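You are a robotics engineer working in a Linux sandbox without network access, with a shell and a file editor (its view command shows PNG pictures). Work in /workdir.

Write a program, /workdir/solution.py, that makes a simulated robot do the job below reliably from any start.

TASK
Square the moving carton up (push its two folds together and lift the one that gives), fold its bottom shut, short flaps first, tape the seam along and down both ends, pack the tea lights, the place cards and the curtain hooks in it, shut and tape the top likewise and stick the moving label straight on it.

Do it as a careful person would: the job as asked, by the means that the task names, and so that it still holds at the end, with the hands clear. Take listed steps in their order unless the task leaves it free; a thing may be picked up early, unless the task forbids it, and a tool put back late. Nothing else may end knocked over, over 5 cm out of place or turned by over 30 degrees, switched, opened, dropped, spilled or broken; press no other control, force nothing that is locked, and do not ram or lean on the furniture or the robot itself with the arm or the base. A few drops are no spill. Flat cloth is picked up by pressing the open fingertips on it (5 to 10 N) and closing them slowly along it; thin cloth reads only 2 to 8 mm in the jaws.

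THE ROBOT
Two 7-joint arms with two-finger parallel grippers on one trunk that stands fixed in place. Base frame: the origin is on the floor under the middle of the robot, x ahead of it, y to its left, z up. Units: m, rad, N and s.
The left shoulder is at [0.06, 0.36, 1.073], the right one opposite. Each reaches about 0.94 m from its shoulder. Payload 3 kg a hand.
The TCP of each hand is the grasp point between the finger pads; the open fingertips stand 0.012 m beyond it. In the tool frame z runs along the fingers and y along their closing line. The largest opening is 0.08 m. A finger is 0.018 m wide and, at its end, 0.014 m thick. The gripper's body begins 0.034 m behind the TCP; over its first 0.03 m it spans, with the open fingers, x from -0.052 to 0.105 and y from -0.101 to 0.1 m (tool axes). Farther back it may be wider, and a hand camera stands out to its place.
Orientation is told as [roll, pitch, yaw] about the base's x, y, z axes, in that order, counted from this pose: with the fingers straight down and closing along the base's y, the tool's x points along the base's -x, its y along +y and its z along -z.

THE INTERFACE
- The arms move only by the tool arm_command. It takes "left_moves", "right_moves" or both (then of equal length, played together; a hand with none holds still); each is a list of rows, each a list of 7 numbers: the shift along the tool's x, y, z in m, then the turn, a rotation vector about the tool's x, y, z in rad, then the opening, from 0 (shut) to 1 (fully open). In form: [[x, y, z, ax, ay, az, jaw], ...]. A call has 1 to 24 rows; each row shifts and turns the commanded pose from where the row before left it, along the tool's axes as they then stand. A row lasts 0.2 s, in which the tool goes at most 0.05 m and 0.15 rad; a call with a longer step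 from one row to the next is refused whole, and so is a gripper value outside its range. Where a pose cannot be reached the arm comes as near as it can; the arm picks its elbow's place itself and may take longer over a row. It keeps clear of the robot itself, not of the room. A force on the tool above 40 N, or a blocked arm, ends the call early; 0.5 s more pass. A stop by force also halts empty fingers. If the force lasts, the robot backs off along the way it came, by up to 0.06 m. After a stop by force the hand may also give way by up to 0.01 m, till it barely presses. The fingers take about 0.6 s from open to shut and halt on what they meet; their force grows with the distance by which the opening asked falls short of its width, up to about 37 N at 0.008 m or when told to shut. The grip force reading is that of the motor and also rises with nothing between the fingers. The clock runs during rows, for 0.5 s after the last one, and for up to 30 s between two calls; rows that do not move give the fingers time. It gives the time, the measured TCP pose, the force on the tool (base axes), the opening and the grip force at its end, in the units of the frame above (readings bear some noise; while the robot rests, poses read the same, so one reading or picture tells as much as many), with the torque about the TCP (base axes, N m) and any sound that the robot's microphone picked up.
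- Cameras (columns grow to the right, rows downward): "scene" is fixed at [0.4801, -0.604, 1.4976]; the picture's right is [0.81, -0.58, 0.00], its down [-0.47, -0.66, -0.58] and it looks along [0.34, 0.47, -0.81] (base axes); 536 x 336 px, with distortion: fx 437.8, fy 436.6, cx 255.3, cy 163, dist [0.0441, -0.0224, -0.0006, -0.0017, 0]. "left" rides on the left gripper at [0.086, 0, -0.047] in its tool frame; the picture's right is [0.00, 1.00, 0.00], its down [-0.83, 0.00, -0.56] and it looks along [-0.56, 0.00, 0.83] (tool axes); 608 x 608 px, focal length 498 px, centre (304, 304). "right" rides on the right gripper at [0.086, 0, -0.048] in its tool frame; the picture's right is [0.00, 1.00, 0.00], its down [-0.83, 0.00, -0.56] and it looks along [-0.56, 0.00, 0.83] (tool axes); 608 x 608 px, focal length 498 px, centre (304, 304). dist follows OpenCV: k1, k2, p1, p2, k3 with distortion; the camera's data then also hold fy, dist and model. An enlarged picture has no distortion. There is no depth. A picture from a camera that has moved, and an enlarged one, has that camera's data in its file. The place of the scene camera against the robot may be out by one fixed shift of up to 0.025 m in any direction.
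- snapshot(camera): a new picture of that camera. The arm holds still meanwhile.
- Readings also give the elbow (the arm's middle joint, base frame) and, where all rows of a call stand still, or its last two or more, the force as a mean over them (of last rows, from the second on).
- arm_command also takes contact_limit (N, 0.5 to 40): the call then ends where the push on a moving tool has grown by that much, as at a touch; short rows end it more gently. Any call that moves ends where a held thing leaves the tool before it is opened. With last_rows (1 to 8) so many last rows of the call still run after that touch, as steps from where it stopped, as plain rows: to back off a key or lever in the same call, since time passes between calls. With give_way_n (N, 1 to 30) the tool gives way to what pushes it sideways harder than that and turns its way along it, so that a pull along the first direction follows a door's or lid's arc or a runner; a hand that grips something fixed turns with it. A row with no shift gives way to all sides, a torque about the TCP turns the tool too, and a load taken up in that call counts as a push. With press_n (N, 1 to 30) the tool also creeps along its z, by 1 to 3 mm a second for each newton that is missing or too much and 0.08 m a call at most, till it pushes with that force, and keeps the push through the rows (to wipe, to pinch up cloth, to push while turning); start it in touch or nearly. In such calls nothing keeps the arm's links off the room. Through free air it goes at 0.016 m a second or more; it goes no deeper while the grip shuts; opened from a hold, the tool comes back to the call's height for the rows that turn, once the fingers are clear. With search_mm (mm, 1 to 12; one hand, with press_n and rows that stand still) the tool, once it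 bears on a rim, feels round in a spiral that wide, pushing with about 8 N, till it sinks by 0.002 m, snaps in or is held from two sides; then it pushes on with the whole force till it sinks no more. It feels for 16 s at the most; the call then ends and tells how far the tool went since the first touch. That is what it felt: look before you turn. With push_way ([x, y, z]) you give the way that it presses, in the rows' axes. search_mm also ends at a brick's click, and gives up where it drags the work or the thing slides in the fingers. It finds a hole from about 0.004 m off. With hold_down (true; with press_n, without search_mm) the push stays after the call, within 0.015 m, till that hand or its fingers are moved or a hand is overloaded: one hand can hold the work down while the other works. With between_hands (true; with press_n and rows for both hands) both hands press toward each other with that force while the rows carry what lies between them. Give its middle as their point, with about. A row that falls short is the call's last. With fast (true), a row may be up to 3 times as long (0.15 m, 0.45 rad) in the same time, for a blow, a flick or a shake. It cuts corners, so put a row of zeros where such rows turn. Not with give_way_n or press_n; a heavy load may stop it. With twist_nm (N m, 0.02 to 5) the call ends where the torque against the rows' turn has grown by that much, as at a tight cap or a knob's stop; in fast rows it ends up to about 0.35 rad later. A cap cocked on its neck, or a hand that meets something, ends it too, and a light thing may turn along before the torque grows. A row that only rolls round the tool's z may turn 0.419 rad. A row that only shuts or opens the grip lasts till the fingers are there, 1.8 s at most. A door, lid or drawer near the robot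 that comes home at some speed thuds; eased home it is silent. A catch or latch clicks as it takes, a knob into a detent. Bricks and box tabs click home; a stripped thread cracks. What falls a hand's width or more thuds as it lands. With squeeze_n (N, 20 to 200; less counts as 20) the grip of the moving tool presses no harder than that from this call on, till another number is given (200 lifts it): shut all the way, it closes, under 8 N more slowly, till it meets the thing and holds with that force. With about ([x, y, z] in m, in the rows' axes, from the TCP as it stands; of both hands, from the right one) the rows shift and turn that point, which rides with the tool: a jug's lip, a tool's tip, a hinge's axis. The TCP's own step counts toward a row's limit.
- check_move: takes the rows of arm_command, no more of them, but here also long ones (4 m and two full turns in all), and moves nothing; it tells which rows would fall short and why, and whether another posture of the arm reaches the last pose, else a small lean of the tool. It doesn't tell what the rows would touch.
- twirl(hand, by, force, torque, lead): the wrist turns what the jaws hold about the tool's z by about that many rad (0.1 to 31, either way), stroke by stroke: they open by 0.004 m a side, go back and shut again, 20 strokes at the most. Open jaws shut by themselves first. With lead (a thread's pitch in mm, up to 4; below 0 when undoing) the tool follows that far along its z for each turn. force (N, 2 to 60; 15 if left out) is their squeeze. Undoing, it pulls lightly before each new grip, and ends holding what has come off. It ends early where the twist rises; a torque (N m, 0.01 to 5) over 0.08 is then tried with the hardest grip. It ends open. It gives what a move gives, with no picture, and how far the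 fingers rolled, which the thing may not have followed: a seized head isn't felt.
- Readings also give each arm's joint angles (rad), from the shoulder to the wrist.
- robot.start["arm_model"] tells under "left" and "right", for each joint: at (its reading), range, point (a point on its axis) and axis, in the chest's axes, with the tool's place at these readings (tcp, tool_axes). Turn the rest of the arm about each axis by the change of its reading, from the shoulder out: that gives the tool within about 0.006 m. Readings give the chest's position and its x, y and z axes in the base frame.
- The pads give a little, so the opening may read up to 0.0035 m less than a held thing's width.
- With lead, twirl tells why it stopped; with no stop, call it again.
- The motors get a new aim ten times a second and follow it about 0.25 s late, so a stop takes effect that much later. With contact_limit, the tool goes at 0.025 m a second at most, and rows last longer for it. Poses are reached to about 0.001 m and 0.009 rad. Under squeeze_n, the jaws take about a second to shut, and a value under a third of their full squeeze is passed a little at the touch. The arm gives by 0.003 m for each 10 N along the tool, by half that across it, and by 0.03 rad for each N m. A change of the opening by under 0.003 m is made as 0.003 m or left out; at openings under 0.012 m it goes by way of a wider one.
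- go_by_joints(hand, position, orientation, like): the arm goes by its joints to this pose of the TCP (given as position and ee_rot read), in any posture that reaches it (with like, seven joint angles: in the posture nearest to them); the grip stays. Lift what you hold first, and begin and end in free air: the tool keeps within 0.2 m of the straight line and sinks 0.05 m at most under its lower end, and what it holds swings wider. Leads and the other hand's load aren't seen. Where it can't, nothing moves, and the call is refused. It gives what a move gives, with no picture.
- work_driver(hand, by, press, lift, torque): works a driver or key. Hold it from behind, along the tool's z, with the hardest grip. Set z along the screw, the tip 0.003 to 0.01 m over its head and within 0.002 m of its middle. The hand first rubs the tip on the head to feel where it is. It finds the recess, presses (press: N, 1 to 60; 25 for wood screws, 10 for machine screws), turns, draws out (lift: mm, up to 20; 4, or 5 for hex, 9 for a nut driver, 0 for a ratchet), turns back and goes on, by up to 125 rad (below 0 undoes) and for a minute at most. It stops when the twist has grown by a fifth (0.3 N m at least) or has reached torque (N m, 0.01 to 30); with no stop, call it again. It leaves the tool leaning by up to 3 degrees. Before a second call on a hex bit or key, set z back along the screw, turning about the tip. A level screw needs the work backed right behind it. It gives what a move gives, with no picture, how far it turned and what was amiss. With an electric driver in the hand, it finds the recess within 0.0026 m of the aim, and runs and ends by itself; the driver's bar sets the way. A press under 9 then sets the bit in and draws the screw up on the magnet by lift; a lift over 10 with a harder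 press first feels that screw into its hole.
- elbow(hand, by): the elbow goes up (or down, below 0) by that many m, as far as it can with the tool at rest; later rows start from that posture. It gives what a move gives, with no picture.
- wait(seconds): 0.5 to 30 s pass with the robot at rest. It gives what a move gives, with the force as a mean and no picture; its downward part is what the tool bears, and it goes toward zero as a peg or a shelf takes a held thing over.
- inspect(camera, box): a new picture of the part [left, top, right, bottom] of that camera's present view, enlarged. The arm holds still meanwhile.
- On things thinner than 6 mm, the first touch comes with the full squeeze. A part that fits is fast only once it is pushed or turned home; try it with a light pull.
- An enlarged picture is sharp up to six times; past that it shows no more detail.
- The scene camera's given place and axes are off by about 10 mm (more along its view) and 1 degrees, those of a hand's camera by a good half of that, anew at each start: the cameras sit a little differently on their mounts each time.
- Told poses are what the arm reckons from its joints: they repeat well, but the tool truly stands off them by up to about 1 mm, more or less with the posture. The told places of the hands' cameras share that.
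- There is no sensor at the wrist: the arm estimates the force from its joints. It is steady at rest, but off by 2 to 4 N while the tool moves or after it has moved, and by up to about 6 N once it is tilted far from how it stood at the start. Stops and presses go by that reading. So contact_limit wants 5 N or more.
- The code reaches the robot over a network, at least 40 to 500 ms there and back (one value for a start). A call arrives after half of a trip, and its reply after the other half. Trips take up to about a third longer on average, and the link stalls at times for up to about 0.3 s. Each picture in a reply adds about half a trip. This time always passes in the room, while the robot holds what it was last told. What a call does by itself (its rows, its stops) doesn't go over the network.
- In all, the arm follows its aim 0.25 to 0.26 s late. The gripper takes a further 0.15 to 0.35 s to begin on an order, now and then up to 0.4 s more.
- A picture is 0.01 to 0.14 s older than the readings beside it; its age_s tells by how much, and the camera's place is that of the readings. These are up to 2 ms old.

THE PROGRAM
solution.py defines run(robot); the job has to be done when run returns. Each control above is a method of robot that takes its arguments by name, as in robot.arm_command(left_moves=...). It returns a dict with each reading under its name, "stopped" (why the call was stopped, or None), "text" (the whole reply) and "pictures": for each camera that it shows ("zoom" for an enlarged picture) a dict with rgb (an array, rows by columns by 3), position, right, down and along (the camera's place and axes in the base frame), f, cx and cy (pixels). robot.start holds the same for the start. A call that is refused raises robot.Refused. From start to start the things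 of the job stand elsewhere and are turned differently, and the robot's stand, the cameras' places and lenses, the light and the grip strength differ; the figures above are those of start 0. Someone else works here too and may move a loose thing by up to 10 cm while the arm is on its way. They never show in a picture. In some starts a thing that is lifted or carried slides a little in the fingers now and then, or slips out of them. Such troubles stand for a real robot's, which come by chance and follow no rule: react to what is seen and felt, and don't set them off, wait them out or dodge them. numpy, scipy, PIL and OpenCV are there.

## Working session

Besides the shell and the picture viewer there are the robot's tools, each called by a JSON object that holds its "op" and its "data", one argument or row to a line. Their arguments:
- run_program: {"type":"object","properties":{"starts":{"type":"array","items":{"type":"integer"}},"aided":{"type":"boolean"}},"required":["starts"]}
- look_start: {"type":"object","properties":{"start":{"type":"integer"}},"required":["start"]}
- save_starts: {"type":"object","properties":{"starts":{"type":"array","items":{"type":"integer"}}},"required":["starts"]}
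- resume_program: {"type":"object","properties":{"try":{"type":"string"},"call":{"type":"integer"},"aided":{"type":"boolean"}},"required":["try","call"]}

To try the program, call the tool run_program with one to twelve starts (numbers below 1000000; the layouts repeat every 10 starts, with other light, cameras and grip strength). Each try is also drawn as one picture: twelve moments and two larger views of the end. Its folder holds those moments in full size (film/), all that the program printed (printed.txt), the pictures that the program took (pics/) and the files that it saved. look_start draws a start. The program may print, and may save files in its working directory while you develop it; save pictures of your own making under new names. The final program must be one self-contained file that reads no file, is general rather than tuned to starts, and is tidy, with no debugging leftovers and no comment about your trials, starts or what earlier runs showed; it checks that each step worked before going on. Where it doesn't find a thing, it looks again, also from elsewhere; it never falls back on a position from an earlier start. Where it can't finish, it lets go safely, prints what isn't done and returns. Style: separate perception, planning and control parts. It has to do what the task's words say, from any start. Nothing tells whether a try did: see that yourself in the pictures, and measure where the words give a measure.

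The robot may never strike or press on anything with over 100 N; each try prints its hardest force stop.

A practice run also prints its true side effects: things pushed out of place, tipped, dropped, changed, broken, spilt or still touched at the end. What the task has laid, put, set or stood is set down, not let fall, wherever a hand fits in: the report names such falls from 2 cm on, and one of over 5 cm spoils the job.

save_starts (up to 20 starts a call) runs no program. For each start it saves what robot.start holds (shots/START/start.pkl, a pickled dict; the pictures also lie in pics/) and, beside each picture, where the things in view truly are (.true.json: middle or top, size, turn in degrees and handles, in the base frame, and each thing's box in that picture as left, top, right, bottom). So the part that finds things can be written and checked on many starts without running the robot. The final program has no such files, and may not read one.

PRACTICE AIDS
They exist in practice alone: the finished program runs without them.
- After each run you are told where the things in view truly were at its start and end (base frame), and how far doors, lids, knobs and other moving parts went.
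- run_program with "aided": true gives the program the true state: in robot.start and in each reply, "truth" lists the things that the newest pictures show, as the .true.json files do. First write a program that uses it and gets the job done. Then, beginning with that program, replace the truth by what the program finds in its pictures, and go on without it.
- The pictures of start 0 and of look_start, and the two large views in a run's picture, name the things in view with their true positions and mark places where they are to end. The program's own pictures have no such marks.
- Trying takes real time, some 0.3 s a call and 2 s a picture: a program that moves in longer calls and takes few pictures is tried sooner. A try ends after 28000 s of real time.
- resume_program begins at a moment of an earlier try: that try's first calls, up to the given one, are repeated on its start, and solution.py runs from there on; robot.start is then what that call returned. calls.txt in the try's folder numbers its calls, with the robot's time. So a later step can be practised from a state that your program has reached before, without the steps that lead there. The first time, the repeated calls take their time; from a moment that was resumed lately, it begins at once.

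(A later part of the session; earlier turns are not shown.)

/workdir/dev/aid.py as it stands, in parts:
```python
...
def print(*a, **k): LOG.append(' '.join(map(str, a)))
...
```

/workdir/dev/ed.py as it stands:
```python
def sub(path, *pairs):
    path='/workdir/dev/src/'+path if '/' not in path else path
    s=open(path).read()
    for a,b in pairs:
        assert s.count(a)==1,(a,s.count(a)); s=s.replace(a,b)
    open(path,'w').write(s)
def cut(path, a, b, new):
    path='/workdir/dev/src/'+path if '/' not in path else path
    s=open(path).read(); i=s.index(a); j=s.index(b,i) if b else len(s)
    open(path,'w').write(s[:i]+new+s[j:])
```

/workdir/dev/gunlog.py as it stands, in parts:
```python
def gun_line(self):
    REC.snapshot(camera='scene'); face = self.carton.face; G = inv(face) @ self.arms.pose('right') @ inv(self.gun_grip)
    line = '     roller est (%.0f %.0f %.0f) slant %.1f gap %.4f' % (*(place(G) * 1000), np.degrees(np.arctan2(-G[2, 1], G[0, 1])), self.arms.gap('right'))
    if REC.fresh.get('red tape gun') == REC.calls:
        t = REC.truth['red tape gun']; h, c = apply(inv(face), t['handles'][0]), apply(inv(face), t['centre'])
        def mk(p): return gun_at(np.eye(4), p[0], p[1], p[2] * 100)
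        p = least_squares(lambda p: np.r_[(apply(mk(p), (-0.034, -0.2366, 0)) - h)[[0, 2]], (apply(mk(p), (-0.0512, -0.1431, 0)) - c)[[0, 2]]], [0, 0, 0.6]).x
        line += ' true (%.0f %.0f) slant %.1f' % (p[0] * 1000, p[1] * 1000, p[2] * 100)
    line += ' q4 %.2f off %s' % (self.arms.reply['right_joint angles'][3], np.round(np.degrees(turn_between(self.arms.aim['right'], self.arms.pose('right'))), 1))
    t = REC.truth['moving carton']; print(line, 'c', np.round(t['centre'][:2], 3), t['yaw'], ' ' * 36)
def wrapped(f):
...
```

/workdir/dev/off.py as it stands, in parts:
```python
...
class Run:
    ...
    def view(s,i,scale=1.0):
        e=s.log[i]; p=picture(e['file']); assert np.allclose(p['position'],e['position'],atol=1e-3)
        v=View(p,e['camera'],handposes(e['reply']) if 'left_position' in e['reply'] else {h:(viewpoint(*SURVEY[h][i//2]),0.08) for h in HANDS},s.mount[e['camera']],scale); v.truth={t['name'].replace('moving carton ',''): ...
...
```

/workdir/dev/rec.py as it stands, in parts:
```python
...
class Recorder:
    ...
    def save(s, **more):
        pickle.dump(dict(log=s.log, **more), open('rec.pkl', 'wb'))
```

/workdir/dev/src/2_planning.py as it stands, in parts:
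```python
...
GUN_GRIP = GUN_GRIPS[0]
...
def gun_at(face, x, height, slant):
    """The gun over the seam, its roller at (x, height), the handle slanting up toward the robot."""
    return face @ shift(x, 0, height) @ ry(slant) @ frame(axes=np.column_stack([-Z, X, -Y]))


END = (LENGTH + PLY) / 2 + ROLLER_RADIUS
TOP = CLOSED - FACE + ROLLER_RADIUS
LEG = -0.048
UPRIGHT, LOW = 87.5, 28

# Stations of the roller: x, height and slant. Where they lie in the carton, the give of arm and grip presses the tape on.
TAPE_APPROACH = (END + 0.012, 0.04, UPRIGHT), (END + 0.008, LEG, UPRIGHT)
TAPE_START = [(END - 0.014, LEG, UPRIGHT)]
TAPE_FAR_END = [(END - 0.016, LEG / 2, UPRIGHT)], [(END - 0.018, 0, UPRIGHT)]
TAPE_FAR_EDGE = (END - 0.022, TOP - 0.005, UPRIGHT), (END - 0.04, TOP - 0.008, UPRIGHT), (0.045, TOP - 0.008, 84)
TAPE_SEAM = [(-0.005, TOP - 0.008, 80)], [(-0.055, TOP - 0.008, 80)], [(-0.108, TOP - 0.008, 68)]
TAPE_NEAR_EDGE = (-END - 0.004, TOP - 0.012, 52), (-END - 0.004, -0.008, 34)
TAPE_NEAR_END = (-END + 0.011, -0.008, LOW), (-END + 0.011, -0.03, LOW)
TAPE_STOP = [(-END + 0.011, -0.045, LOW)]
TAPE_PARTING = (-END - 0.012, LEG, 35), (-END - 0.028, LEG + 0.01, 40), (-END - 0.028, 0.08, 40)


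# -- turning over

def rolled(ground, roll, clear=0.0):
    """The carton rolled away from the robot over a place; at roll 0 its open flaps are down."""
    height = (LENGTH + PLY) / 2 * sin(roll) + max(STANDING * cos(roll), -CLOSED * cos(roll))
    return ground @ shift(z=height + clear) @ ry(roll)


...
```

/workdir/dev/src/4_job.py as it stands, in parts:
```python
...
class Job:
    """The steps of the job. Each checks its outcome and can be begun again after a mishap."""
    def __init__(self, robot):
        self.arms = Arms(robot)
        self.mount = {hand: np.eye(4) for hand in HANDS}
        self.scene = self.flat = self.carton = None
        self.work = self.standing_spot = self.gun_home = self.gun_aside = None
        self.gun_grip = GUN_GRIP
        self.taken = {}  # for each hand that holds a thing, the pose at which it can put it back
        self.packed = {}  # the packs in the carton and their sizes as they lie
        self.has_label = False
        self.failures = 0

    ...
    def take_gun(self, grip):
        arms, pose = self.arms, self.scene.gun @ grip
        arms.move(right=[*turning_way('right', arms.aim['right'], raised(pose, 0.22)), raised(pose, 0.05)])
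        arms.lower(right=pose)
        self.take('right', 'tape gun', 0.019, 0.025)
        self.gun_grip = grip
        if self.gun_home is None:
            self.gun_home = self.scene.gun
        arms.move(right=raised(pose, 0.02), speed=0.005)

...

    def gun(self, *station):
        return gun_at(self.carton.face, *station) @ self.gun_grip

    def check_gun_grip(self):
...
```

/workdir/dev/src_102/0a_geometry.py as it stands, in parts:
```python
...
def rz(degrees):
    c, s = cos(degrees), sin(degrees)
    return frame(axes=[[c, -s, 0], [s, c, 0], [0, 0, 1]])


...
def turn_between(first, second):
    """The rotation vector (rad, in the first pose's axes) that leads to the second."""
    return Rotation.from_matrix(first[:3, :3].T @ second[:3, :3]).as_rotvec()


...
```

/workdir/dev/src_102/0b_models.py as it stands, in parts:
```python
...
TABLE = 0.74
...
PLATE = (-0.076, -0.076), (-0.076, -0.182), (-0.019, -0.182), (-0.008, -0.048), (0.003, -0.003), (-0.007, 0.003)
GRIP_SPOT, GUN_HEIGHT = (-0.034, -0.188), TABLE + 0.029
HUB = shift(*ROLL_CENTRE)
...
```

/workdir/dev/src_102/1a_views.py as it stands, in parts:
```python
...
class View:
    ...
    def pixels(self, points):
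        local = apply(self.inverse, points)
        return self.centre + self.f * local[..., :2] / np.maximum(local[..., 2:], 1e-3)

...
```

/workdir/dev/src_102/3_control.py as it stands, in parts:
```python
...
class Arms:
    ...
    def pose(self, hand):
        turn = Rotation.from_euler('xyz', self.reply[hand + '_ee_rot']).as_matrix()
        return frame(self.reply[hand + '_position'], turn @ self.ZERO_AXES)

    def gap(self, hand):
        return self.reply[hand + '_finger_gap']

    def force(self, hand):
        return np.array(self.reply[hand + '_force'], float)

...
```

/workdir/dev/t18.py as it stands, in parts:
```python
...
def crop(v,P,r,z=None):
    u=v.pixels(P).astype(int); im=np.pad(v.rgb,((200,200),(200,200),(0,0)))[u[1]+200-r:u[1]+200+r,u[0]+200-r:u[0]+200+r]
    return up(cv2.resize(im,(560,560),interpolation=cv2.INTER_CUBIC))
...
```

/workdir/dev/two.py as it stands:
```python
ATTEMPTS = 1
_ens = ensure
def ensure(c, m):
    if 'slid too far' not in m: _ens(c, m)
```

```bash
cd /workdir && python3 - <<'E'
exec(open('dev/ed.py').read())
cut('2_planning.py','# Stations of the roller','# -- turning over','''# Stations of the roller: x, height, slant and a share of the twist. Where they lie in the carton, the give of arm and
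# grip presses the tape on.
TAPE_APPROACH = (END + 0.012, 0.04, UPRIGHT), (END + 0.008, LEG, UPRIGHT)
TAPE_START = (END - 0.014, LEG, UPRIGHT), (END - 0.014, LEG, UPRIGHT, 0.8)
TAPE_FAR_END = [(END - 0.016, LEG / 2, UPRIGHT, 0.9)], [(END - 0.018, 0, UPRIGHT, 1)]
TAPE_FAR_EDGE = (END - 0.022, TOP - 0.005, UPRIGHT, 0.8), (END - 0.04, TOP - 0.008, UPRIGHT, 0.3), (0.045, TOP - 0.008, 84)
TAPE_SEAM = [(-0.005, TOP - 0.008, 80)], [(-0.055, TOP - 0.008, 80)], [(-0.108, TOP - 0.008, 68)]
TAPE_NEAR_EDGE = (-END - 0.004, TOP - 0.012, 52), (-END - 0.004, -0.008, 34)
TAPE_NEAR_END = (-END + 0.011, -0.008, LOW), (-END + 0.011, -0.008, LOW, -0.6), (-END + 0.011, -0.03, LOW, -0.7)
TAPE_STOP = [(-END + 0.011, -0.045, LOW, -0.8)]
TAPE_PARTING = (-END - 0.012, LEG, 35, -0.4), (-END - 0.028, LEG + 0.01, 40), (-END - 0.028, 0.08, 40)


def twist_for(grip_force):
    """On the end walls the gun pries the jaws open; the farther they are twisted against it, the harder it presses."""
    return np.interp(grip_force, (20, 26, 34), (20, 10, 0))


''')
sub('4_job.py',("""    def gun(self, *station):
        return gun_at(self.carton.face, *station) @ self.gun_grip
""","""    def gun(self, x, height, slant, twist=0.0):
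        return gun_at(self.carton.face, x, height, slant) @ self.gun_grip @ rz(twist * twist_for(self.arms.grip_force('right')))
"""))
sub('3_control.py',("    def force(self, hand):","""    def grip_force(self, hand):
        return self.reply[hand + '_grasp_force']

    def force(self, hand):"""))
s=open('dev/gunlog.py').read()
s=s.replace("gap %.4f' % (","gap %.4f %.0fN' % (").replace("self.arms.gap('right'))","self.arms.gap('right'), self.arms.grip_force('right'))")
open('dev/gunlog.py','w').write(s)
E
cat dev/fin.py; python3 dev/build.py from=085_start78:8 call=217 last=9 extra=dev/gunlog.py,dev/two.py,dev/fin.py
```

```text
def finale(job):
    C = job.carton; a = job.arms
    with suppress(Trouble):
        a.swing('right', viewpoint(apply(C.face, (-0.112, 0, -0.03)), 25, 30, 0.3)); job.look('right')
    for az, pitch in ((150, 55), (135, 55), (120, 55), (110, 50)):
        with suppress(Trouble):
            a.swing('right', viewpoint(apply(C.face, (0.112, 0, -0.03)), az, pitch, 0.25)); job.look('right'); break
    with suppress(Trouble):
        a.swing('right', vantage('right', place(job.work) + 0.14 * Z, 55, 47))
resume 085_start78 call 138
```

{"op": "resume_program", "data": {
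  "try": "103_start78",
  "call": 217,
  "aided": true
}}

```text
start 78: the program ran to its end; ended at 633 s after 61 calls; force stops 0; side effects: none; picture: runs/105_start78/film.png
truly, at the start (base frame, m): moving carton middle [0.71, -0.219, 0.742], turned -95.0 degrees; tea lights middle [0.635, 0.021, 0.77], turned -7.0 degrees; moving carton inside top [0.666, -0.215, 0.823], turned -95.0 degrees; place cards middle [0.614, 0.14, 0.764], turned -93.0 degrees; curtain hooks middle [0.699, 0.136, 0.766], turned -84.0 degrees; moving label middle [0.83, 0.088, 0.824], turned -89.0 degrees; moving carton front bottom flap middle [0.619, -0.211, 0.742], turned to 0.0 degrees (shut 90.0, open 0.0); moving carton left bottom flap middle [0.626, -0.181, 0.748], turned to 0.0 degrees (shut 90.0, open 0.0); moving carton back bottom flap middle [0.606, -0.37, 0.751], turned to 0.0 degrees (shut 90.0, open 0.0); moving carton left wall middle [0.713, -0.188, 0.748], turned to 2.0 degrees (shut 90.0, open 0.0); moving carton back wall middle [0.697, -0.378, 0.751], turned to 178.0 degrees (shut 90.0, open 0.0); moving carton left top flap middle [0.8, -0.196, 0.748], turned to 0.0 degrees (shut 90.0, open 0.0); moving carton front top flap middle [0.801, -0.226, 0.742], turned to 0.0 degrees (shut 90.0, open 0.0); moving carton back top flap middle [0.788, -0.386, 0.751], turned to 0.0 degrees (shut 90.0, open 0.0); black felt board middle [0.749, 0.097, 0.744], turned -89.0 degrees; label feeder middle [0.856, 0.088, 0.786], turned -89.0 degrees
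truly, at the end (base frame, m): moving carton middle [0.136, -0.536, 0.165], turned -126.0 degrees; tea lights middle [0.635, 0.021, 0.77], turned -7.0 degrees; place cards middle [0.614, 0.14, 0.764], turned -93.0 degrees; curtain hooks middle [0.699, 0.136, 0.766], turned -84.0 degrees; moving label middle [0.83, 0.088, 0.824], turned -89.0 degrees; red tape gun middle [0.778, -0.613, 0.769], turned -4.0 degrees; black felt board middle [0.749, 0.097, 0.744], turned -89.0 degrees; label feeder middle [0.856, 0.088, 0.786], turned -89.0 degrees
truly, parts that move: moving carton front bottom flap turns from 90 (shut) to 0 (open) degrees: 0 at the start, 0 to 90.3 on the way, 90.3 at the end; moving carton left bottom flap turns from 90 (shut) to 0 (open) degrees: 0 at the start, 0 to 90 on the way, 90 at the end; moving carton back bottom flap turns from 90 (shut) to 0 (open) degrees: 0 at the start, 0 to 90.3 on the way, 90.3 at the end; moving carton left wall turns from 90 (shut) to 0 (open) degrees: 2 at the start, 2 to 87.6 on the way, 87.6 at the end; moving carton back wall turns from 90 (shut) to 0 (open) degrees: 178 at the start, 92.2 to 178 on the way, 92.4 at the end; moving carton left top flap turns from 90 (shut) to 0 (open) degrees: 0 at the start, 0 to 0 on the way, 0 at the end; moving carton front top flap turns from 90 (shut) to 0 (open) degrees: 0 at the start, 0 to 1.2 on the way, 0.7 at the end; moving carton back top flap turns from 90 (shut) to 0 (open) degrees: 0 at the start, 0 to 0.9 on the way, 0.9 at the end
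FAILED | Could not tape the bottom: the tape did not part
```

```bash
cd /workdir && grep -v ' draw_gun' runs/105_start78/log.txt | cut -c1-170
```

```text
== 8 tape the bottom (call 217, 516 s)
  tape gun p0 r0.12 s0.72 moved (1 -1 0.0) err (-103 64 -0.7)
   #223 take:1611  gap 0.0220 
   #224 take_gun:1792  r F[ 2 -1 -6] e[ 1  0 -1] 
   #225 tape:1895  r F[ 0  1 -7] e[ 0  0 -1] 
   #227 tape:1896  r F[ 3 -3 -6] e[ 0  1 -1] 
   #228 check_gun_grip:1839  r F[ 3 -3 -6] e[ 0  0 -1] 
  held gun p1 s0.72 [  0.   -1.9 -18.1] -5.8 true [ -0.   -1.3 -19.7] -6.0
  carton p2 s0.65 (0.648 -0.225 0.871|-2) moved (0 -2 -0.4) c88 [86 86 45 49] err (-1 -2 0.0) c-0 [-2, -2, -7, 0] tilt 90
   #233 start_tape:1865  r F[ 4 -2 -6] e[ 1  0 -1] 
   #234 start_tape:1867  l F[ 0  2 11] e[-1 -1  8] r F[ 4 -2 -6] e[ 0  0 -1] 
   #235 start_tape:1869  l F[ 0  1 10] e[-1 -1  8] 
     roller est (74 4 -37) slant 99.6 gap 0.0279 21N true (127 -52) slant 83.3 q4 1.39 off [-0.5  0.2 -1.6] c [ 0.654 -0.142] 178.0 F[ 9 -3 -5] rip
     roller est (67 5 -12) slant 101.1 gap 0.0288 21N true (124 -30) slant 83.8 q4 1.39 off [-0.5  0.2 -1.7] c [ 0.654 -0.142] 178.0 F[ 8 -2 -5] rip
     roller est (58 6 15) slant 103.6 gap 0.0304 21N true (123 -6) slant 83.2 q4 1.38 off [-0.5  0.1 -2. ] c [ 0.653 -0.142] 178.0 F[ 9 -2 -7] rip
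     roller est (52 0 10) slant 82.3 gap 0.0298 21N true (119 11) slant 62.7 q4 1.75 off [-0.8 -0.2 -1.5] c [ 0.654 -0.142] 178.0 F[ 8 -2 -2] rip
   #244 start_tape:1872  snap thud
  carton p7 s0.11 NOTSEEN err (444 357 -56.0) c-5 ['', '', '', ''] tilt 180
  carton p8 s0.17 NOTSEEN err (444 357 -56.0) c-5 ['', '', '', ''] tilt 180
  carton p9 s0.30 NOTSEEN err (444 357 -56.0) c-5 ['', '', '', ''] tilt 180
     roller est (-5 -1 8) slant 80.1 gap 0.0220 20N true (-5 -4) slant 80.6 q4 2.01 off [ 0.2 -0.2  0. ] c [ 0.136 -0.536] -126.0 F[ 3 -1 -6] snap, thud
     roller est (-55 0 7) slant 80.0 gap 0.0220 20N true (-53 -5) slant 80.0 q4 2.18 off [ 0.1 -0.2  0. ] c [ 0.136 -0.536] -126.0 F[ 4 -1 -4] 
     roller est (-109 1 8) slant 68.1 gap 0.0220 21N true (-106 -4) slant 68.7 q4 2.52 off [0.2 0.1 0. ] c [ 0.136 -0.536] -126.0 F[ 4 -1 -6] 
     roller est (-130 0 -9) slant 34.3 gap 0.0220 21N true (-119 -14) slant 34.0 q4 3.00 off [ 0.2 -0.1  0.3] c [ 0.136 -0.536] -126.0 F[ 4 -2 -6] 
     roller est (-93 -0 4) slant 15.8 gap 0.0220 21N true (-81 1) slant 15.9 q4 2.99 off [0.3 0.2 0.1] c [ 0.136 -0.536] -126.0 F[ 4 -3 -4] 
     roller est (-90 -1 -5) slant 14.1 gap 0.0220 21N true (-79 -8) slant 14.1 q4 2.99 off [ 0.2  0.1 -0.1] c [ 0.136 -0.536] -126.0 F[ 4 -3 -4] 
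   #267 finish_tape:1883  r F[ 3 -2 -6] e[0 1 0] r LIM4 q[-0.3 -0.9 0.1 2.9 1.5 1.4 0.2] 
   !! #267 the tape did not part ['finish_tape:1884', 'tape:1903'] [ 0.6  0.7  0.2  1.4  0.3  0.8 -1.1] [-0.3 -0.9  0.1  2.9  1.5  1.4  0.2]
Could not tape the bottom: the tape did not part
   #268 recover:1541  r F[ 3 -2 -6] e[0 1 0] 
   #269 recover:1542  r F[ 4 -2 -6] e[0 1 0] 
   #270 recover:1546  r F[ 3 -2 -6] e[0 0 0] 
   #271 recover:1546  r F[ 3 -2 -6] e[0 1 0] r LIM4 q[-0.3 -0.9 0.1 2.9 1.5 1.4 0.2] 
   #276 set_down:1623  TOUCH 
```

View /workdir/runs/105_start78/film.png

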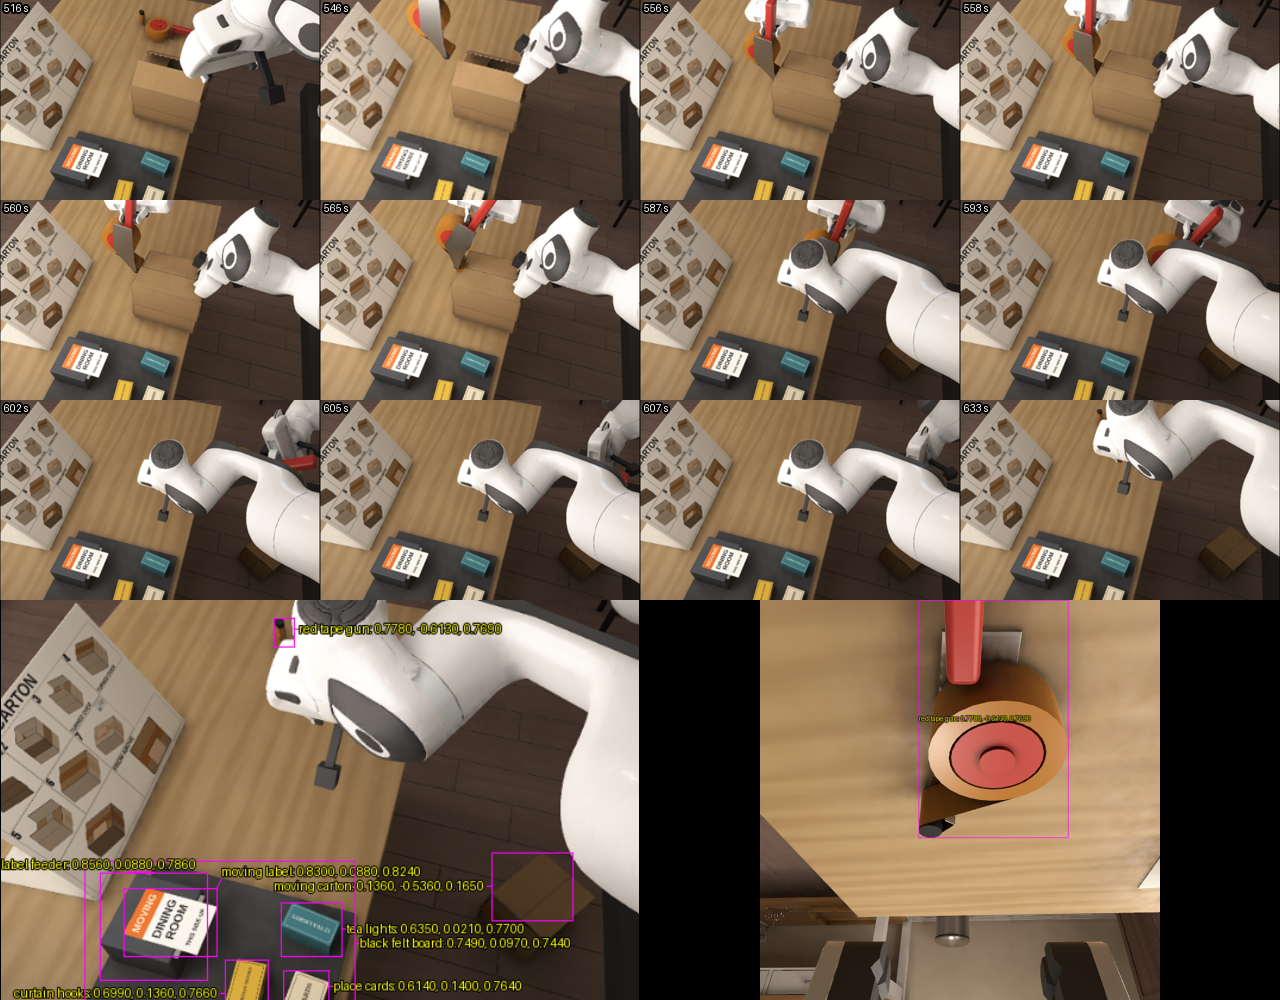

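```bash
cd /workdir && python3 - <<'E'
exec(open('dev/ed.py').read())
sub('2_planning.py',("""TAPE_FAR_EDGE = (END - 0.022, TOP - 0.005, UPRIGHT, 0.8), (END - 0.04, TOP - 0.008, UPRIGHT, 0.3), (0.045, TOP - 0.008, 84)
TAPE_SEAM = [(-0.005, TOP - 0.008, 80)], [(-0.055, TOP - 0.008, 80)], [(-0.108, TOP - 0.008, 68)]
""","""TAPE_FAR_EDGE = (END - 0.022, TOP - 0.005, UPRIGHT, 1), (END - 0.04, TOP - 0.008, UPRIGHT, 0.9), (0.045, TOP - 0.008, 84, 0.4)
TAPE_SEAM = [(-0.005, TOP - 0.008, 80, 0.2)], [(-0.055, TOP - 0.008, 80)], [(-0.108, TOP - 0.008, 68)]
"""))
sub('4_job.py',("""        return gun_at(self.carton.face, x, height, slant) @ self.gun_grip @ rz(twist * twist_for(self.arms.grip_force('right')))
""","""        twist *= twist_for(self.arms.grip_force('right'))
        return gun_at(self.carton.face, x, height + 0.0004 * max(twist, 0), slant) @ self.gun_grip @ rz(twist)
"""))
open('dev/edge.py','w').write('''
_dg = Job.draw_gun
def dg(self, st):
    return ''.join(_dg(self, [s]) for s in st)
Job.draw_gun = dg
''')
E
python3 dev/build.py from=085_start78:8 call=217 last=9 extra=dev/gunlog.py,dev/edge.py,dev/two.py,dev/fin.py
```

```text
resume 085_start78 call 138
```

{"op": "resume_program", "data": {
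  "try": "103_start78",
  "call": 217,
  "aided": true
}}

```text
start 78: the program ran to its end; ended at 635 s after 69 calls; force stops 0; side effects: none; picture: runs/106_start78/film.png
truly, at the start (base frame, m): moving carton middle [0.71, -0.219, 0.742], turned -95.0 degrees; tea lights middle [0.635, 0.021, 0.77], turned -7.0 degrees; moving carton inside top [0.666, -0.215, 0.823], turned -95.0 degrees; place cards middle [0.614, 0.14, 0.764], turned -93.0 degrees; curtain hooks middle [0.699, 0.136, 0.766], turned -84.0 degrees; moving label middle [0.83, 0.088, 0.824], turned -89.0 degrees; moving carton front bottom flap middle [0.619, -0.211, 0.742], turned to 0.0 degrees (shut 90.0, open 0.0); moving carton left bottom flap middle [0.626, -0.181, 0.748], turned to 0.0 degrees (shut 90.0, open 0.0); moving carton back bottom flap middle [0.606, -0.37, 0.751], turned to 0.0 degrees (shut 90.0, open 0.0); moving carton left wall middle [0.713, -0.188, 0.748], turned to 2.0 degrees (shut 90.0, open 0.0); moving carton back wall middle [0.697, -0.378, 0.751], turned to 178.0 degrees (shut 90.0, open 0.0); moving carton left top flap middle [0.8, -0.196, 0.748], turned to 0.0 degrees (shut 90.0, open 0.0); moving carton front top flap middle [0.801, -0.226, 0.742], turned to 0.0 degrees (shut 90.0, open 0.0); moving carton back top flap middle [0.788, -0.386, 0.751], turned to 0.0 degrees (shut 90.0, open 0.0); black felt board middle [0.749, 0.097, 0.744], turned -89.0 degrees; label feeder middle [0.856, 0.088, 0.786], turned -89.0 degrees
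truly, at the end (base frame, m): moving carton middle [0.654, -0.139, 0.871], turned 178.0 degrees; tea lights middle [0.635, 0.021, 0.77], turned -7.0 degrees; moving carton inside top [0.651, -0.221, 0.916], turned 178.0 degrees; place cards middle [0.614, 0.14, 0.764], turned -93.0 degrees; curtain hooks middle [0.699, 0.136, 0.766], turned -84.0 degrees; moving label middle [0.83, 0.088, 0.824], turned -89.0 degrees; moving carton front bottom flap middle [0.653, -0.18, 0.922], turned to 90.2 degrees (shut 90.0, open 0.0); moving carton right bottom flap middle [0.577, -0.22, 0.918], turned to 90.0 degrees (shut 90.0, open 0.0); moving carton back bottom flap middle [0.644, -0.262, 0.922], turned to 90.2 degrees (shut 90.0, open 0.0); moving carton left bottom flap middle [0.719, -0.221, 0.918], turned to 89.9 degrees (shut 90.0, open 0.0); moving carton right wall middle [0.536, -0.217, 0.871], turned to 87.6 degrees (shut 90.0, open 0.0); red tape gun middle [0.775, -0.612, 0.769], turned -4.0 degrees; moving carton left wall middle [0.76, -0.224, 0.871], turned to 87.6 degrees (shut 90.0, open 0.0); moving carton back wall middle [0.643, -0.302, 0.871], turned to 92.4 degrees (shut 90.0, open 0.0); moving carton front top flap middle [0.654, -0.14, 0.78], turned to 1.9 degrees (shut 90.0, open 0.0); moving carton right top flap middle [0.536, -0.217, 0.784], turned to -0.0 degrees (shut 90.0, open 0.0)
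truly, parts that move: moving carton front bottom flap turns from 90 (shut) to 0 (open) degrees: 0 at the start, 0 to 90.3 on the way, 90.2 at the end; moving carton left bottom flap turns from 90 (shut) to 0 (open) degrees: 0 at the start, 0 to 90 on the way, 89.9 at the end; moving carton back bottom flap turns from 90 (shut) to 0 (open) degrees: 0 at the start, 0 to 90.3 on the way, 90.2 at the end; moving carton left wall turns from 90 (shut) to 0 (open) degrees: 2 at the start, 2 to 87.6 on the way, 87.6 at the end; moving carton back wall turns from 90 (shut) to 0 (open) degrees: 178 at the start, 92.2 to 178 on the way, 92.4 at the end; moving carton left top flap turns from 90 (shut) to 0 (open) degrees: 0 at the start, 0 to 0 on the way, 0 at the end; moving carton front top flap turns from 90 (shut) to 0 (open) degrees: 0 at the start, 0 to 2.4 on the way, 1.9 at the end; moving carton back top flap turns from 90 (shut) to 0 (open) degrees: 0 at the start, 0 to 0.9 on the way, 0.9 at the end
FAILED | Could not tape the bottom: the tape did not part
```

```bash
cd /workdir && grep  'roller\|snap\|Could\|carton p' runs/106_start78/log.txt | sed 's/c \[ 0[^F]*F/F/; s/q4.*F/F/' | cut -c1-170
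```

```text
  carton p2 s0.64 (0.648 -0.225 0.871|-2) moved (1 -2 -0.3) c88 [86 86 45 49] err (-1 -2 0.1) c-0 [-2, -2, -7, 0] tilt 90
     roller est (117 -2 -49) slant 86.2 gap 0.0223 21N true (125 -51) slant 83.9 F[ 8 -3 -5] 
     roller est (75 3 -32) slant 99.6 gap 0.0276 21N true (124 -48) slant 84.3 F[ 9 -2 -5] rip
     roller est (69 4 -6) slant 101.3 gap 0.0285 21N true (125 -25) slant 83.7 F[ 9 -2 -6] 
     roller est (63 4 21) slant 102.7 gap 0.0295 21N true (123 0) slant 83.7 F[ 9 -2 -6] 
     roller est (54 5 35) slant 103.8 gap 0.0288 21N true (110 12) slant 86.0 F[ 7 -2 -3] 
   #246 draw_gun:1859  l F[ 1  1 11] e[ 0 -1  8] snap
     roller est (35 5 29) slant 103.9 gap 0.0220 21N true (31 21) slant 104.5 F[ 3 -2 -5] snap
     roller est (22 2 22) slant 91.4 gap 0.0223 21N true (16 14) slant 93.0 F[ 6 -3 14] 
  carton p10 s0.63 (0.647 -0.223 0.871|-3) moved (-1 2 -0.6) c88 [90 90 90 90] err (-0 -1 -0.5) c+1 [0, 0, 0, 0] tilt 90
     roller est (-12 1 21) slant 82.7 gap 0.0220 21N true (-12 13) slant 83.0 F[ 5 -3 19] rip
     roller est (-50 1 16) slant 78.8 gap 0.0239 21N true (-29 13) slant 72.7 F[ 5 -2 16] rip
     roller est (-107 0 9) slant 67.7 gap 0.0248 21N true (-79 14) slant 59.7 F[ 6 -2  1] riprip, rip
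     roller est (-128 -1 6) slant 51.4 gap 0.0239 21N true (-108 14) slant 45.1 F[ 4 -1  1] rip
     roller est (-127 1 -3) slant 33.1 gap 0.0242 21N true (-109 13) slant 25.8 F[ 4 -2 -1] 
     roller est (-113 -0 -5) slant 27.4 gap 0.0242 21N true (-96 15) slant 19.6 F[ 2 -2  0] 
     roller est (-96 -1 20) slant 17.9 gap 0.0220 20N true (-91 19) slant 17.6 F[ 4 -2 -4] 
     roller est (-91 -2 10) slant 14.0 gap 0.0223 21N true (-84 15) slant 12.2 F[ 3 -3  1] rip
     roller est (-88 -1 -0) slant 12.4 gap 0.0232 22N true (-78 16) slant 6.8 F[ 2 -3 -1] 
Could not tape the bottom: the tape did not part
   #280 withdraw_gun:1851  r F[ 3 -2 -6] e[ 1 -1  0] snap
```

```bash
cd /workdir && python3 - <<'E'
exec(open('dev/ed.py').read())
sub('0b_models.py',("(-0.034, -0.188), TABLE","(-0.034, -0.18), TABLE"))
cut('2_planning.py','# Stations of the roller','# -- turning over','''# Stations of the roller: x, height and slant. Where they lie in the carton, the give of arm and grip presses the tape on.
# The gun pries weak jaws open, which calls for two more figures: a twist of the hand against it, and a rise.
TAPE_APPROACH = (END + 0.012, 0.04, UPRIGHT), (END + 0.008, LEG, UPRIGHT)
TAPE_START = (END - 0.014, LEG, UPRIGHT), (END - 0.014, LEG, UPRIGHT, 10, 0.003), (END - 0.014, LEG, UPRIGHT, 20, 0.006), (END - 0.014, LEG, UPRIGHT, 24, 0.007)
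TAPE_FAR_END = [(END - 0.016, LEG / 2, UPRIGHT, 28, 0.008)], [(END - 0.018, 0, UPRIGHT, 32, 0.008)]
TAPE_FAR_EDGE = ((END - 0.018, 0, UPRIGHT), (END - 0.022, TOP - 0.005, UPRIGHT, 0, 0.005),
                 (END - 0.04, TOP - 0.008, UPRIGHT, 0, 0.005), (0.045, TOP - 0.008, 84, 0, 0.002))
TAPE_SEAM = [(-0.005, TOP - 0.008, 82, 0, 0.002)], [(-0.055, TOP - 0.008, 82, 0, 0.002)], [(-0.11, TOP - 0.008, 80, 0, 0.002)]
TAPE_NEAR_EDGE = (-END - 0.004, TOP - 0.006, 70, 0, 0.002), (-END - 0.004, TOP - 0.012, 52), (-END - 0.004, -0.008, 34)
TAPE_NEAR_END = (-END + 0.011, -0.008, LOW), (-END + 0.011, -0.008, LOW, -10), (-END + 0.012, -0.03, LOW, -13)
TAPE_STOP = [(-END + 0.013, -0.045, LOW, -15)]
TAPE_PARTING = (-END + 0.011, -0.045, LOW), (-END - 0.012, LEG, 35), (-END - 0.028, LEG + 0.01, 40), (-END - 0.028, 0.08, 40)


def weakness(grip_force):
    return np.interp(grip_force, (20, 36), (1, 0))


''')
sub('4_job.py',("""    def gun(self, x, height, slant, twist=0.0):
        twist *= twist_for(self.arms.grip_force('right'))
        return gun_at(self.carton.face, x, height + 0.0004 * max(twist, 0), slant) @ self.gun_grip @ rz(twist)
""","""    def gun(self, x, height, slant, twist=0.0, rise=0.0):
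        return gun_at(self.carton.face, x, height + self.weakness * rise, slant) @ self.gun_grip @ rz(self.weakness * twist)
"""),("        self.gun_grip = grip\n","        self.gun_grip, self.weakness = grip, weakness(arms.grip_force('right'))\n"),
("        self.gun_grip = GUN_GRIP\n","        self.gun_grip, self.weakness = GUN_GRIP, 0.0\n"))
s=open('dev/gunlog.py').read()
s=s.replace("' q4 %.2f off %s' % (self.arms.reply['right_joint angles'][3], np.round(np.degrees(turn_between(self.arms.aim['right'], self.arms.pose('right'))), 1))","' q4 %.2f off %.1f M %.2f' % (self.arms.reply['right_joint angles'][3], np.degrees(turn_between(self.arms.aim['right'], self.arms.pose('right')))[2], self.arms.reply['right_torque'][1])")
s=s.replace("print(line, 'c', np.round(t['centre'][:2], 3), t['yaw'], ' ' * 36)","print(line, 'cx', t['centre'][0], ' ' * 36)").replace("' true (%.0f %.0f) slant %.1f' % (p[0] * 1000, p[1] * 1000, p[2] * 100)","' true (%.0f %.0f) slant %.1f y %.0f %.0f' % (p[0] * 1000, p[1] * 1000, p[2] * 100, h[1] * 1000, c[1] * 1000)")
open('dev/gunlog.py','w').write(s)
E
python3 dev/build.py from=085_start78:8 call=217 last=9 extra=dev/gunlog.py,dev/edge.py,dev/two.py,dev/fin.py
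```

```text
resume 085_start78 call 138
```

{"op": "resume_program", "data": {
  "try": "103_start78",
  "call": 217,
  "aided": true
}}

```text
start 78: the program ran to its end; ended at 645 s after 79 calls; force stops 0; side effects: none; picture: runs/107_start78/film.png
truly, at the start (base frame, m): moving carton middle [0.71, -0.219, 0.742], turned -95.0 degrees; tea lights middle [0.635, 0.021, 0.77], turned -7.0 degrees; moving carton inside top [0.666, -0.215, 0.823], turned -95.0 degrees; place cards middle [0.614, 0.14, 0.764], turned -93.0 degrees; curtain hooks middle [0.699, 0.136, 0.766], turned -84.0 degrees; moving label middle [0.83, 0.088, 0.824], turned -89.0 degrees; moving carton front bottom flap middle [0.619, -0.211, 0.742], turned to 0.0 degrees (shut 90.0, open 0.0); moving carton left bottom flap middle [0.626, -0.181, 0.748], turned to 0.0 degrees (shut 90.0, open 0.0); moving carton back bottom flap middle [0.606, -0.37, 0.751], turned to 0.0 degrees (shut 90.0, open 0.0); moving carton left wall middle [0.713, -0.188, 0.748], turned to 2.0 degrees (shut 90.0, open 0.0); moving carton back wall middle [0.697, -0.378, 0.751], turned to 178.0 degrees (shut 90.0, open 0.0); moving carton left top flap middle [0.8, -0.196, 0.748], turned to 0.0 degrees (shut 90.0, open 0.0); moving carton front top flap middle [0.801, -0.226, 0.742], turned to 0.0 degrees (shut 90.0, open 0.0); moving carton back top flap middle [0.788, -0.386, 0.751], turned to 0.0 degrees (shut 90.0, open 0.0); black felt board middle [0.749, 0.097, 0.744], turned -89.0 degrees; label feeder middle [0.856, 0.088, 0.786], turned -89.0 degrees
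truly, at the end (base frame, m): moving carton middle [0.22, -0.419, 0.165], turned 10.0 degrees; tea lights middle [0.635, 0.021, 0.77], turned -7.0 degrees; place cards middle [0.614, 0.14, 0.764], turned -93.0 degrees; curtain hooks middle [0.699, 0.136, 0.766], turned -84.0 degrees; moving label middle [0.83, 0.088, 0.824], turned -89.0 degrees; red tape gun middle [0.79, -0.613, 0.769], turned -4.0 degrees; black felt board middle [0.749, 0.097, 0.744], turned -89.0 degrees; label feeder middle [0.856, 0.088, 0.786], turned -89.0 degrees
truly, parts that move: moving carton front bottom flap turns from 90 (shut) to 0 (open) degrees: 0 at the start, 0 to 90.3 on the way, 90.3 at the end; moving carton left bottom flap turns from 90 (shut) to 0 (open) degrees: 0 at the start, 0 to 90 on the way, 90 at the end; moving carton back bottom flap turns from 90 (shut) to 0 (open) degrees: 0 at the start, 0 to 90.3 on the way, 90.3 at the end; moving carton left wall turns from 90 (shut) to 0 (open) degrees: 2 at the start, 2 to 87.6 on the way, 87.6 at the end; moving carton back wall turns from 90 (shut) to 0 (open) degrees: 178 at the start, 92.2 to 178 on the way, 92.4 at the end; moving carton left top flap turns from 90 (shut) to 0 (open) degrees: 0 at the start, 0 to 0 on the way, 0 at the end; moving carton front top flap turns from 90 (shut) to 0 (open) degrees: 0 at the start, 0 to 1.2 on the way, 0.3 at the end; moving carton back top flap turns from 90 (shut) to 0 (open) degrees: 0 at the start, 0 to 0.9 on the way, 0.9 at the end
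FAILED | Could not tape the bottom: the tape did not part
```

```bash
cd /workdir && grep  'roller\|snap\|Could\|held' runs/107_start78/log.txt | sed 's/ *roller est//' | cut -c1-170
```

```text
  held gun p1 s0.73 [ -0.  -2. -14.] -4.7 true [  0.   -1.6 -16.9] -5.3
 (117 -0 -47) slant 86.0 gap 0.0226 20N true (124 -50) slant 83.9 y 1 1 q4 1.39 off -1.4 M -0.54 cx 0.654 F[ 8 -3 -5] rip
 (90 2 -39) slant 95.0 gap 0.0260 21N true (125 -49) slant 83.8 y 2 -0 q4 1.38 off -1.4 M -0.68 cx 0.654 F[10 -2 -5] 
 (65 6 -27) slant 103.5 gap 0.0298 21N true (125 -48) slant 83.8 y 2 -1 q4 1.39 off -1.6 M -0.93 cx 0.653 F[10 -1 -5] 
 (55 7 -21) slant 106.9 gap 0.0313 21N true (123 -47) slant 84.6 y 2 -2 q4 1.39 off -1.8 M -1.13 cx 0.653 F[10 -1 -6] 
 (45 8 8) slant 110.1 gap 0.0335 21N true (122 -24) slant 84.3 y 3 -4 q4 1.39 off -2.1 M -1.15 cx 0.653 F[12 -2 -7] rip
 (35 10 38) slant 113.3 gap 0.0357 21N true (123 -1) slant 83.8 y 3 -4 q4 1.38 off -2.5 M -1.30 cx 0.652 F[12 -2 -7] 
 (109 0 -0) slant 87.2 gap 0.0232 21N true (126 -16) slant 82.5 y 1 -2 q4 1.39 off -0.2 M -0.23 cx 0.654 F[ 5 -1 -5] 
 (107 0 16) slant 86.6 gap 0.0232 21N true (124 0) slant 81.9 y 1 -2 q4 1.40 off -0.8 M -0.48 cx 0.654 F[ 7 -2 -5] 
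 (91 0 13) slant 86.3 gap 0.0251 21N true (125 -3) slant 76.8 y 1 -2 q4 1.49 off -1.0 M -0.63 cx 0.653 F[ 8 -1 -4] 
 (54 1 12) slant 82.2 gap 0.0298 21N true (123 3) slant 62.6 y 2 -2 q4 1.74 off -1.7 M -0.96 cx 0.654 F[ 9 -1 -3] 
   #256 start_tape:1872  r F[ 4 -2 -5] e[1 0 1] snap thud
 (-4 1 10) slant 82.2 gap 0.0220 21N true (0 -12) slant 81.9 y 0 -3 q4 1.97 off 0.1 M 0.17 cx 0.22 F[ 5 -2 -5] snap, thud
 (-54 -0 10) slant 82.2 gap 0.0220 21N true (-50 -12) slant 81.9 y -2 -4 q4 2.14 off 0.1 M 0.22 cx 0.22 F[ 4  0 -3] 
 (-109 -0 10) slant 80.2 gap 0.0220 21N true (-107 -12) slant 80.6 y -1 -5 q4 2.35 off 0.2 M 0.28 cx 0.22 F[ 4 -1 -5] 
 (-128 -0 12) slant 70.0 gap 0.0220 21N true (-120 -9) slant 70.0 y -1 -4 q4 2.54 off 0.0 M 0.21 cx 0.22 F[ 3 -2 -4] 
 (-128 -1 3) slant 52.0 gap 0.0220 21N true (-114 -14) slant 51.9 y -1 -5 q4 2.77 off -0.0 M 0.31 cx 0.22 F[ 4 -4 -4] 
 (-128 -1 -9) slant 34.4 gap 0.0220 21N true (-111 -22) slant 34.5 y -1 -5 q4 2.96 off 0.4 M 0.30 cx 0.22 F[ 4  0 -4] 
 (-113 -1 -9) slant 28.2 gap 0.0220 21N true (-93 -19) slant 28.1 y -1 -5 q4 2.96 off 0.2 M 0.33 cx 0.22 F[ 4 -1 -5] 
 (-97 -1 15) slant 19.3 gap 0.0220 21N true (-76 8) slant 18.9 y -2 -3 q4 2.96 off 0.2 M 0.29 cx 0.22 F[ 5 -1 -6] 
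 (-92 -1 0) slant 16.6 gap 0.0220 21N true (-71 -6) slant 16.4 y -2 -3 q4 2.95 off 0.1 M 0.27 cx 0.22 F[ 6 -1 -6] 
 (-88 -2 -9) slant 14.5 gap 0.0220 21N true (-67 -15) slant 14.6 y -2 -3 q4 2.94 off -0.1 M 0.33 cx 0.22 F[ 5 -2 -5] 
Could not tape the bottom: the tape did not part
```

```bash
cd /workdir && export OMP_NUM_THREADS=1 OPENBLAS_NUM_THREADS=1 && cat dev/t44.py; python3 - <<'E'
exec(open('dev/scn.py').read())
from PIL import Image
R=Run('103_start78')
print([(i,e['call'],e['camera']) for i,e in enumerate(R.log)][17:45])
ims=[]
for i in (19,20,25,26,29,35):
    v=R.view(i); p=v.pixels(np.array([0.648,-0.222,0.89])).astype(int)
    im=Image.fromarray(v.rgb).crop((p[0]-170,p[1]-170,p[0]+170,p[1]+170)).rotate(180).resize((450,450),Image.LANCZOS); ims.append(np.array(im))
Image.fromarray(np.vstack([np.hstack(ims[:3]),np.hstack(ims[3:])])).save('v/a.png')
E
```

```text
exec(open('dev/scn.py').read())
def flatten(v,pose,x,y,px=1400):
    g=np.stack(np.meshgrid(np.arange(*x,1/px),np.arange(*y,1/px)[::-1]),-1); g=np.concatenate([g,g[...,:1]*0],-1)
    u=v.pixels(apply(pose,g)).astype(np.float32); return cv2.remap(v.rgb,u,None,cv2.INTER_CUBIC)
if 't44' in sys.argv[0]:
  ims=[]
  for s in sys.argv[2:]:
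    R=Run('%s_start%s'%(sys.argv[1],s)); row=[]
    for q in Q(R,'find'):
        if q['name']=='tape':
            v=R.view(q['views'][0]); im=flatten(v,q['guess'],(-0.13,0.13),(-0.06,0.06),1250); cv2.putText(im,s+' '+R.log[q['views'][0]]['tag'][9:],(5,20),0,0.6,(0,255,255),2); row.append(im)
    ims+=row+[row[0]*0]*(len(row)%2)
  sheet(ims,4)
[(17, 86, 'left'), (18, 96, 'left'), (19, 122, 'left'), (20, 123, 'right'), (21, 126, 'right'), (22, 136, 'left'), (23, 138, 'left'), (24, 148, 'left'), (25, 174, 'left'), (26, 175, 'right'), (27, 178, 'right'), (28, 188, 'left'), (29, 202, 'left'), (30, 203, 'right'), (31, 206, 'right'), (32, 216, 'left'), (33, 218, 'left'), (34, 228, 'left'), (35, 254, 'left'), (36, 255, 'right'), (37, 258, 'right'), (38, 268, 'left'), (39, 270, 'left'), (40, 280, 'left')]
```

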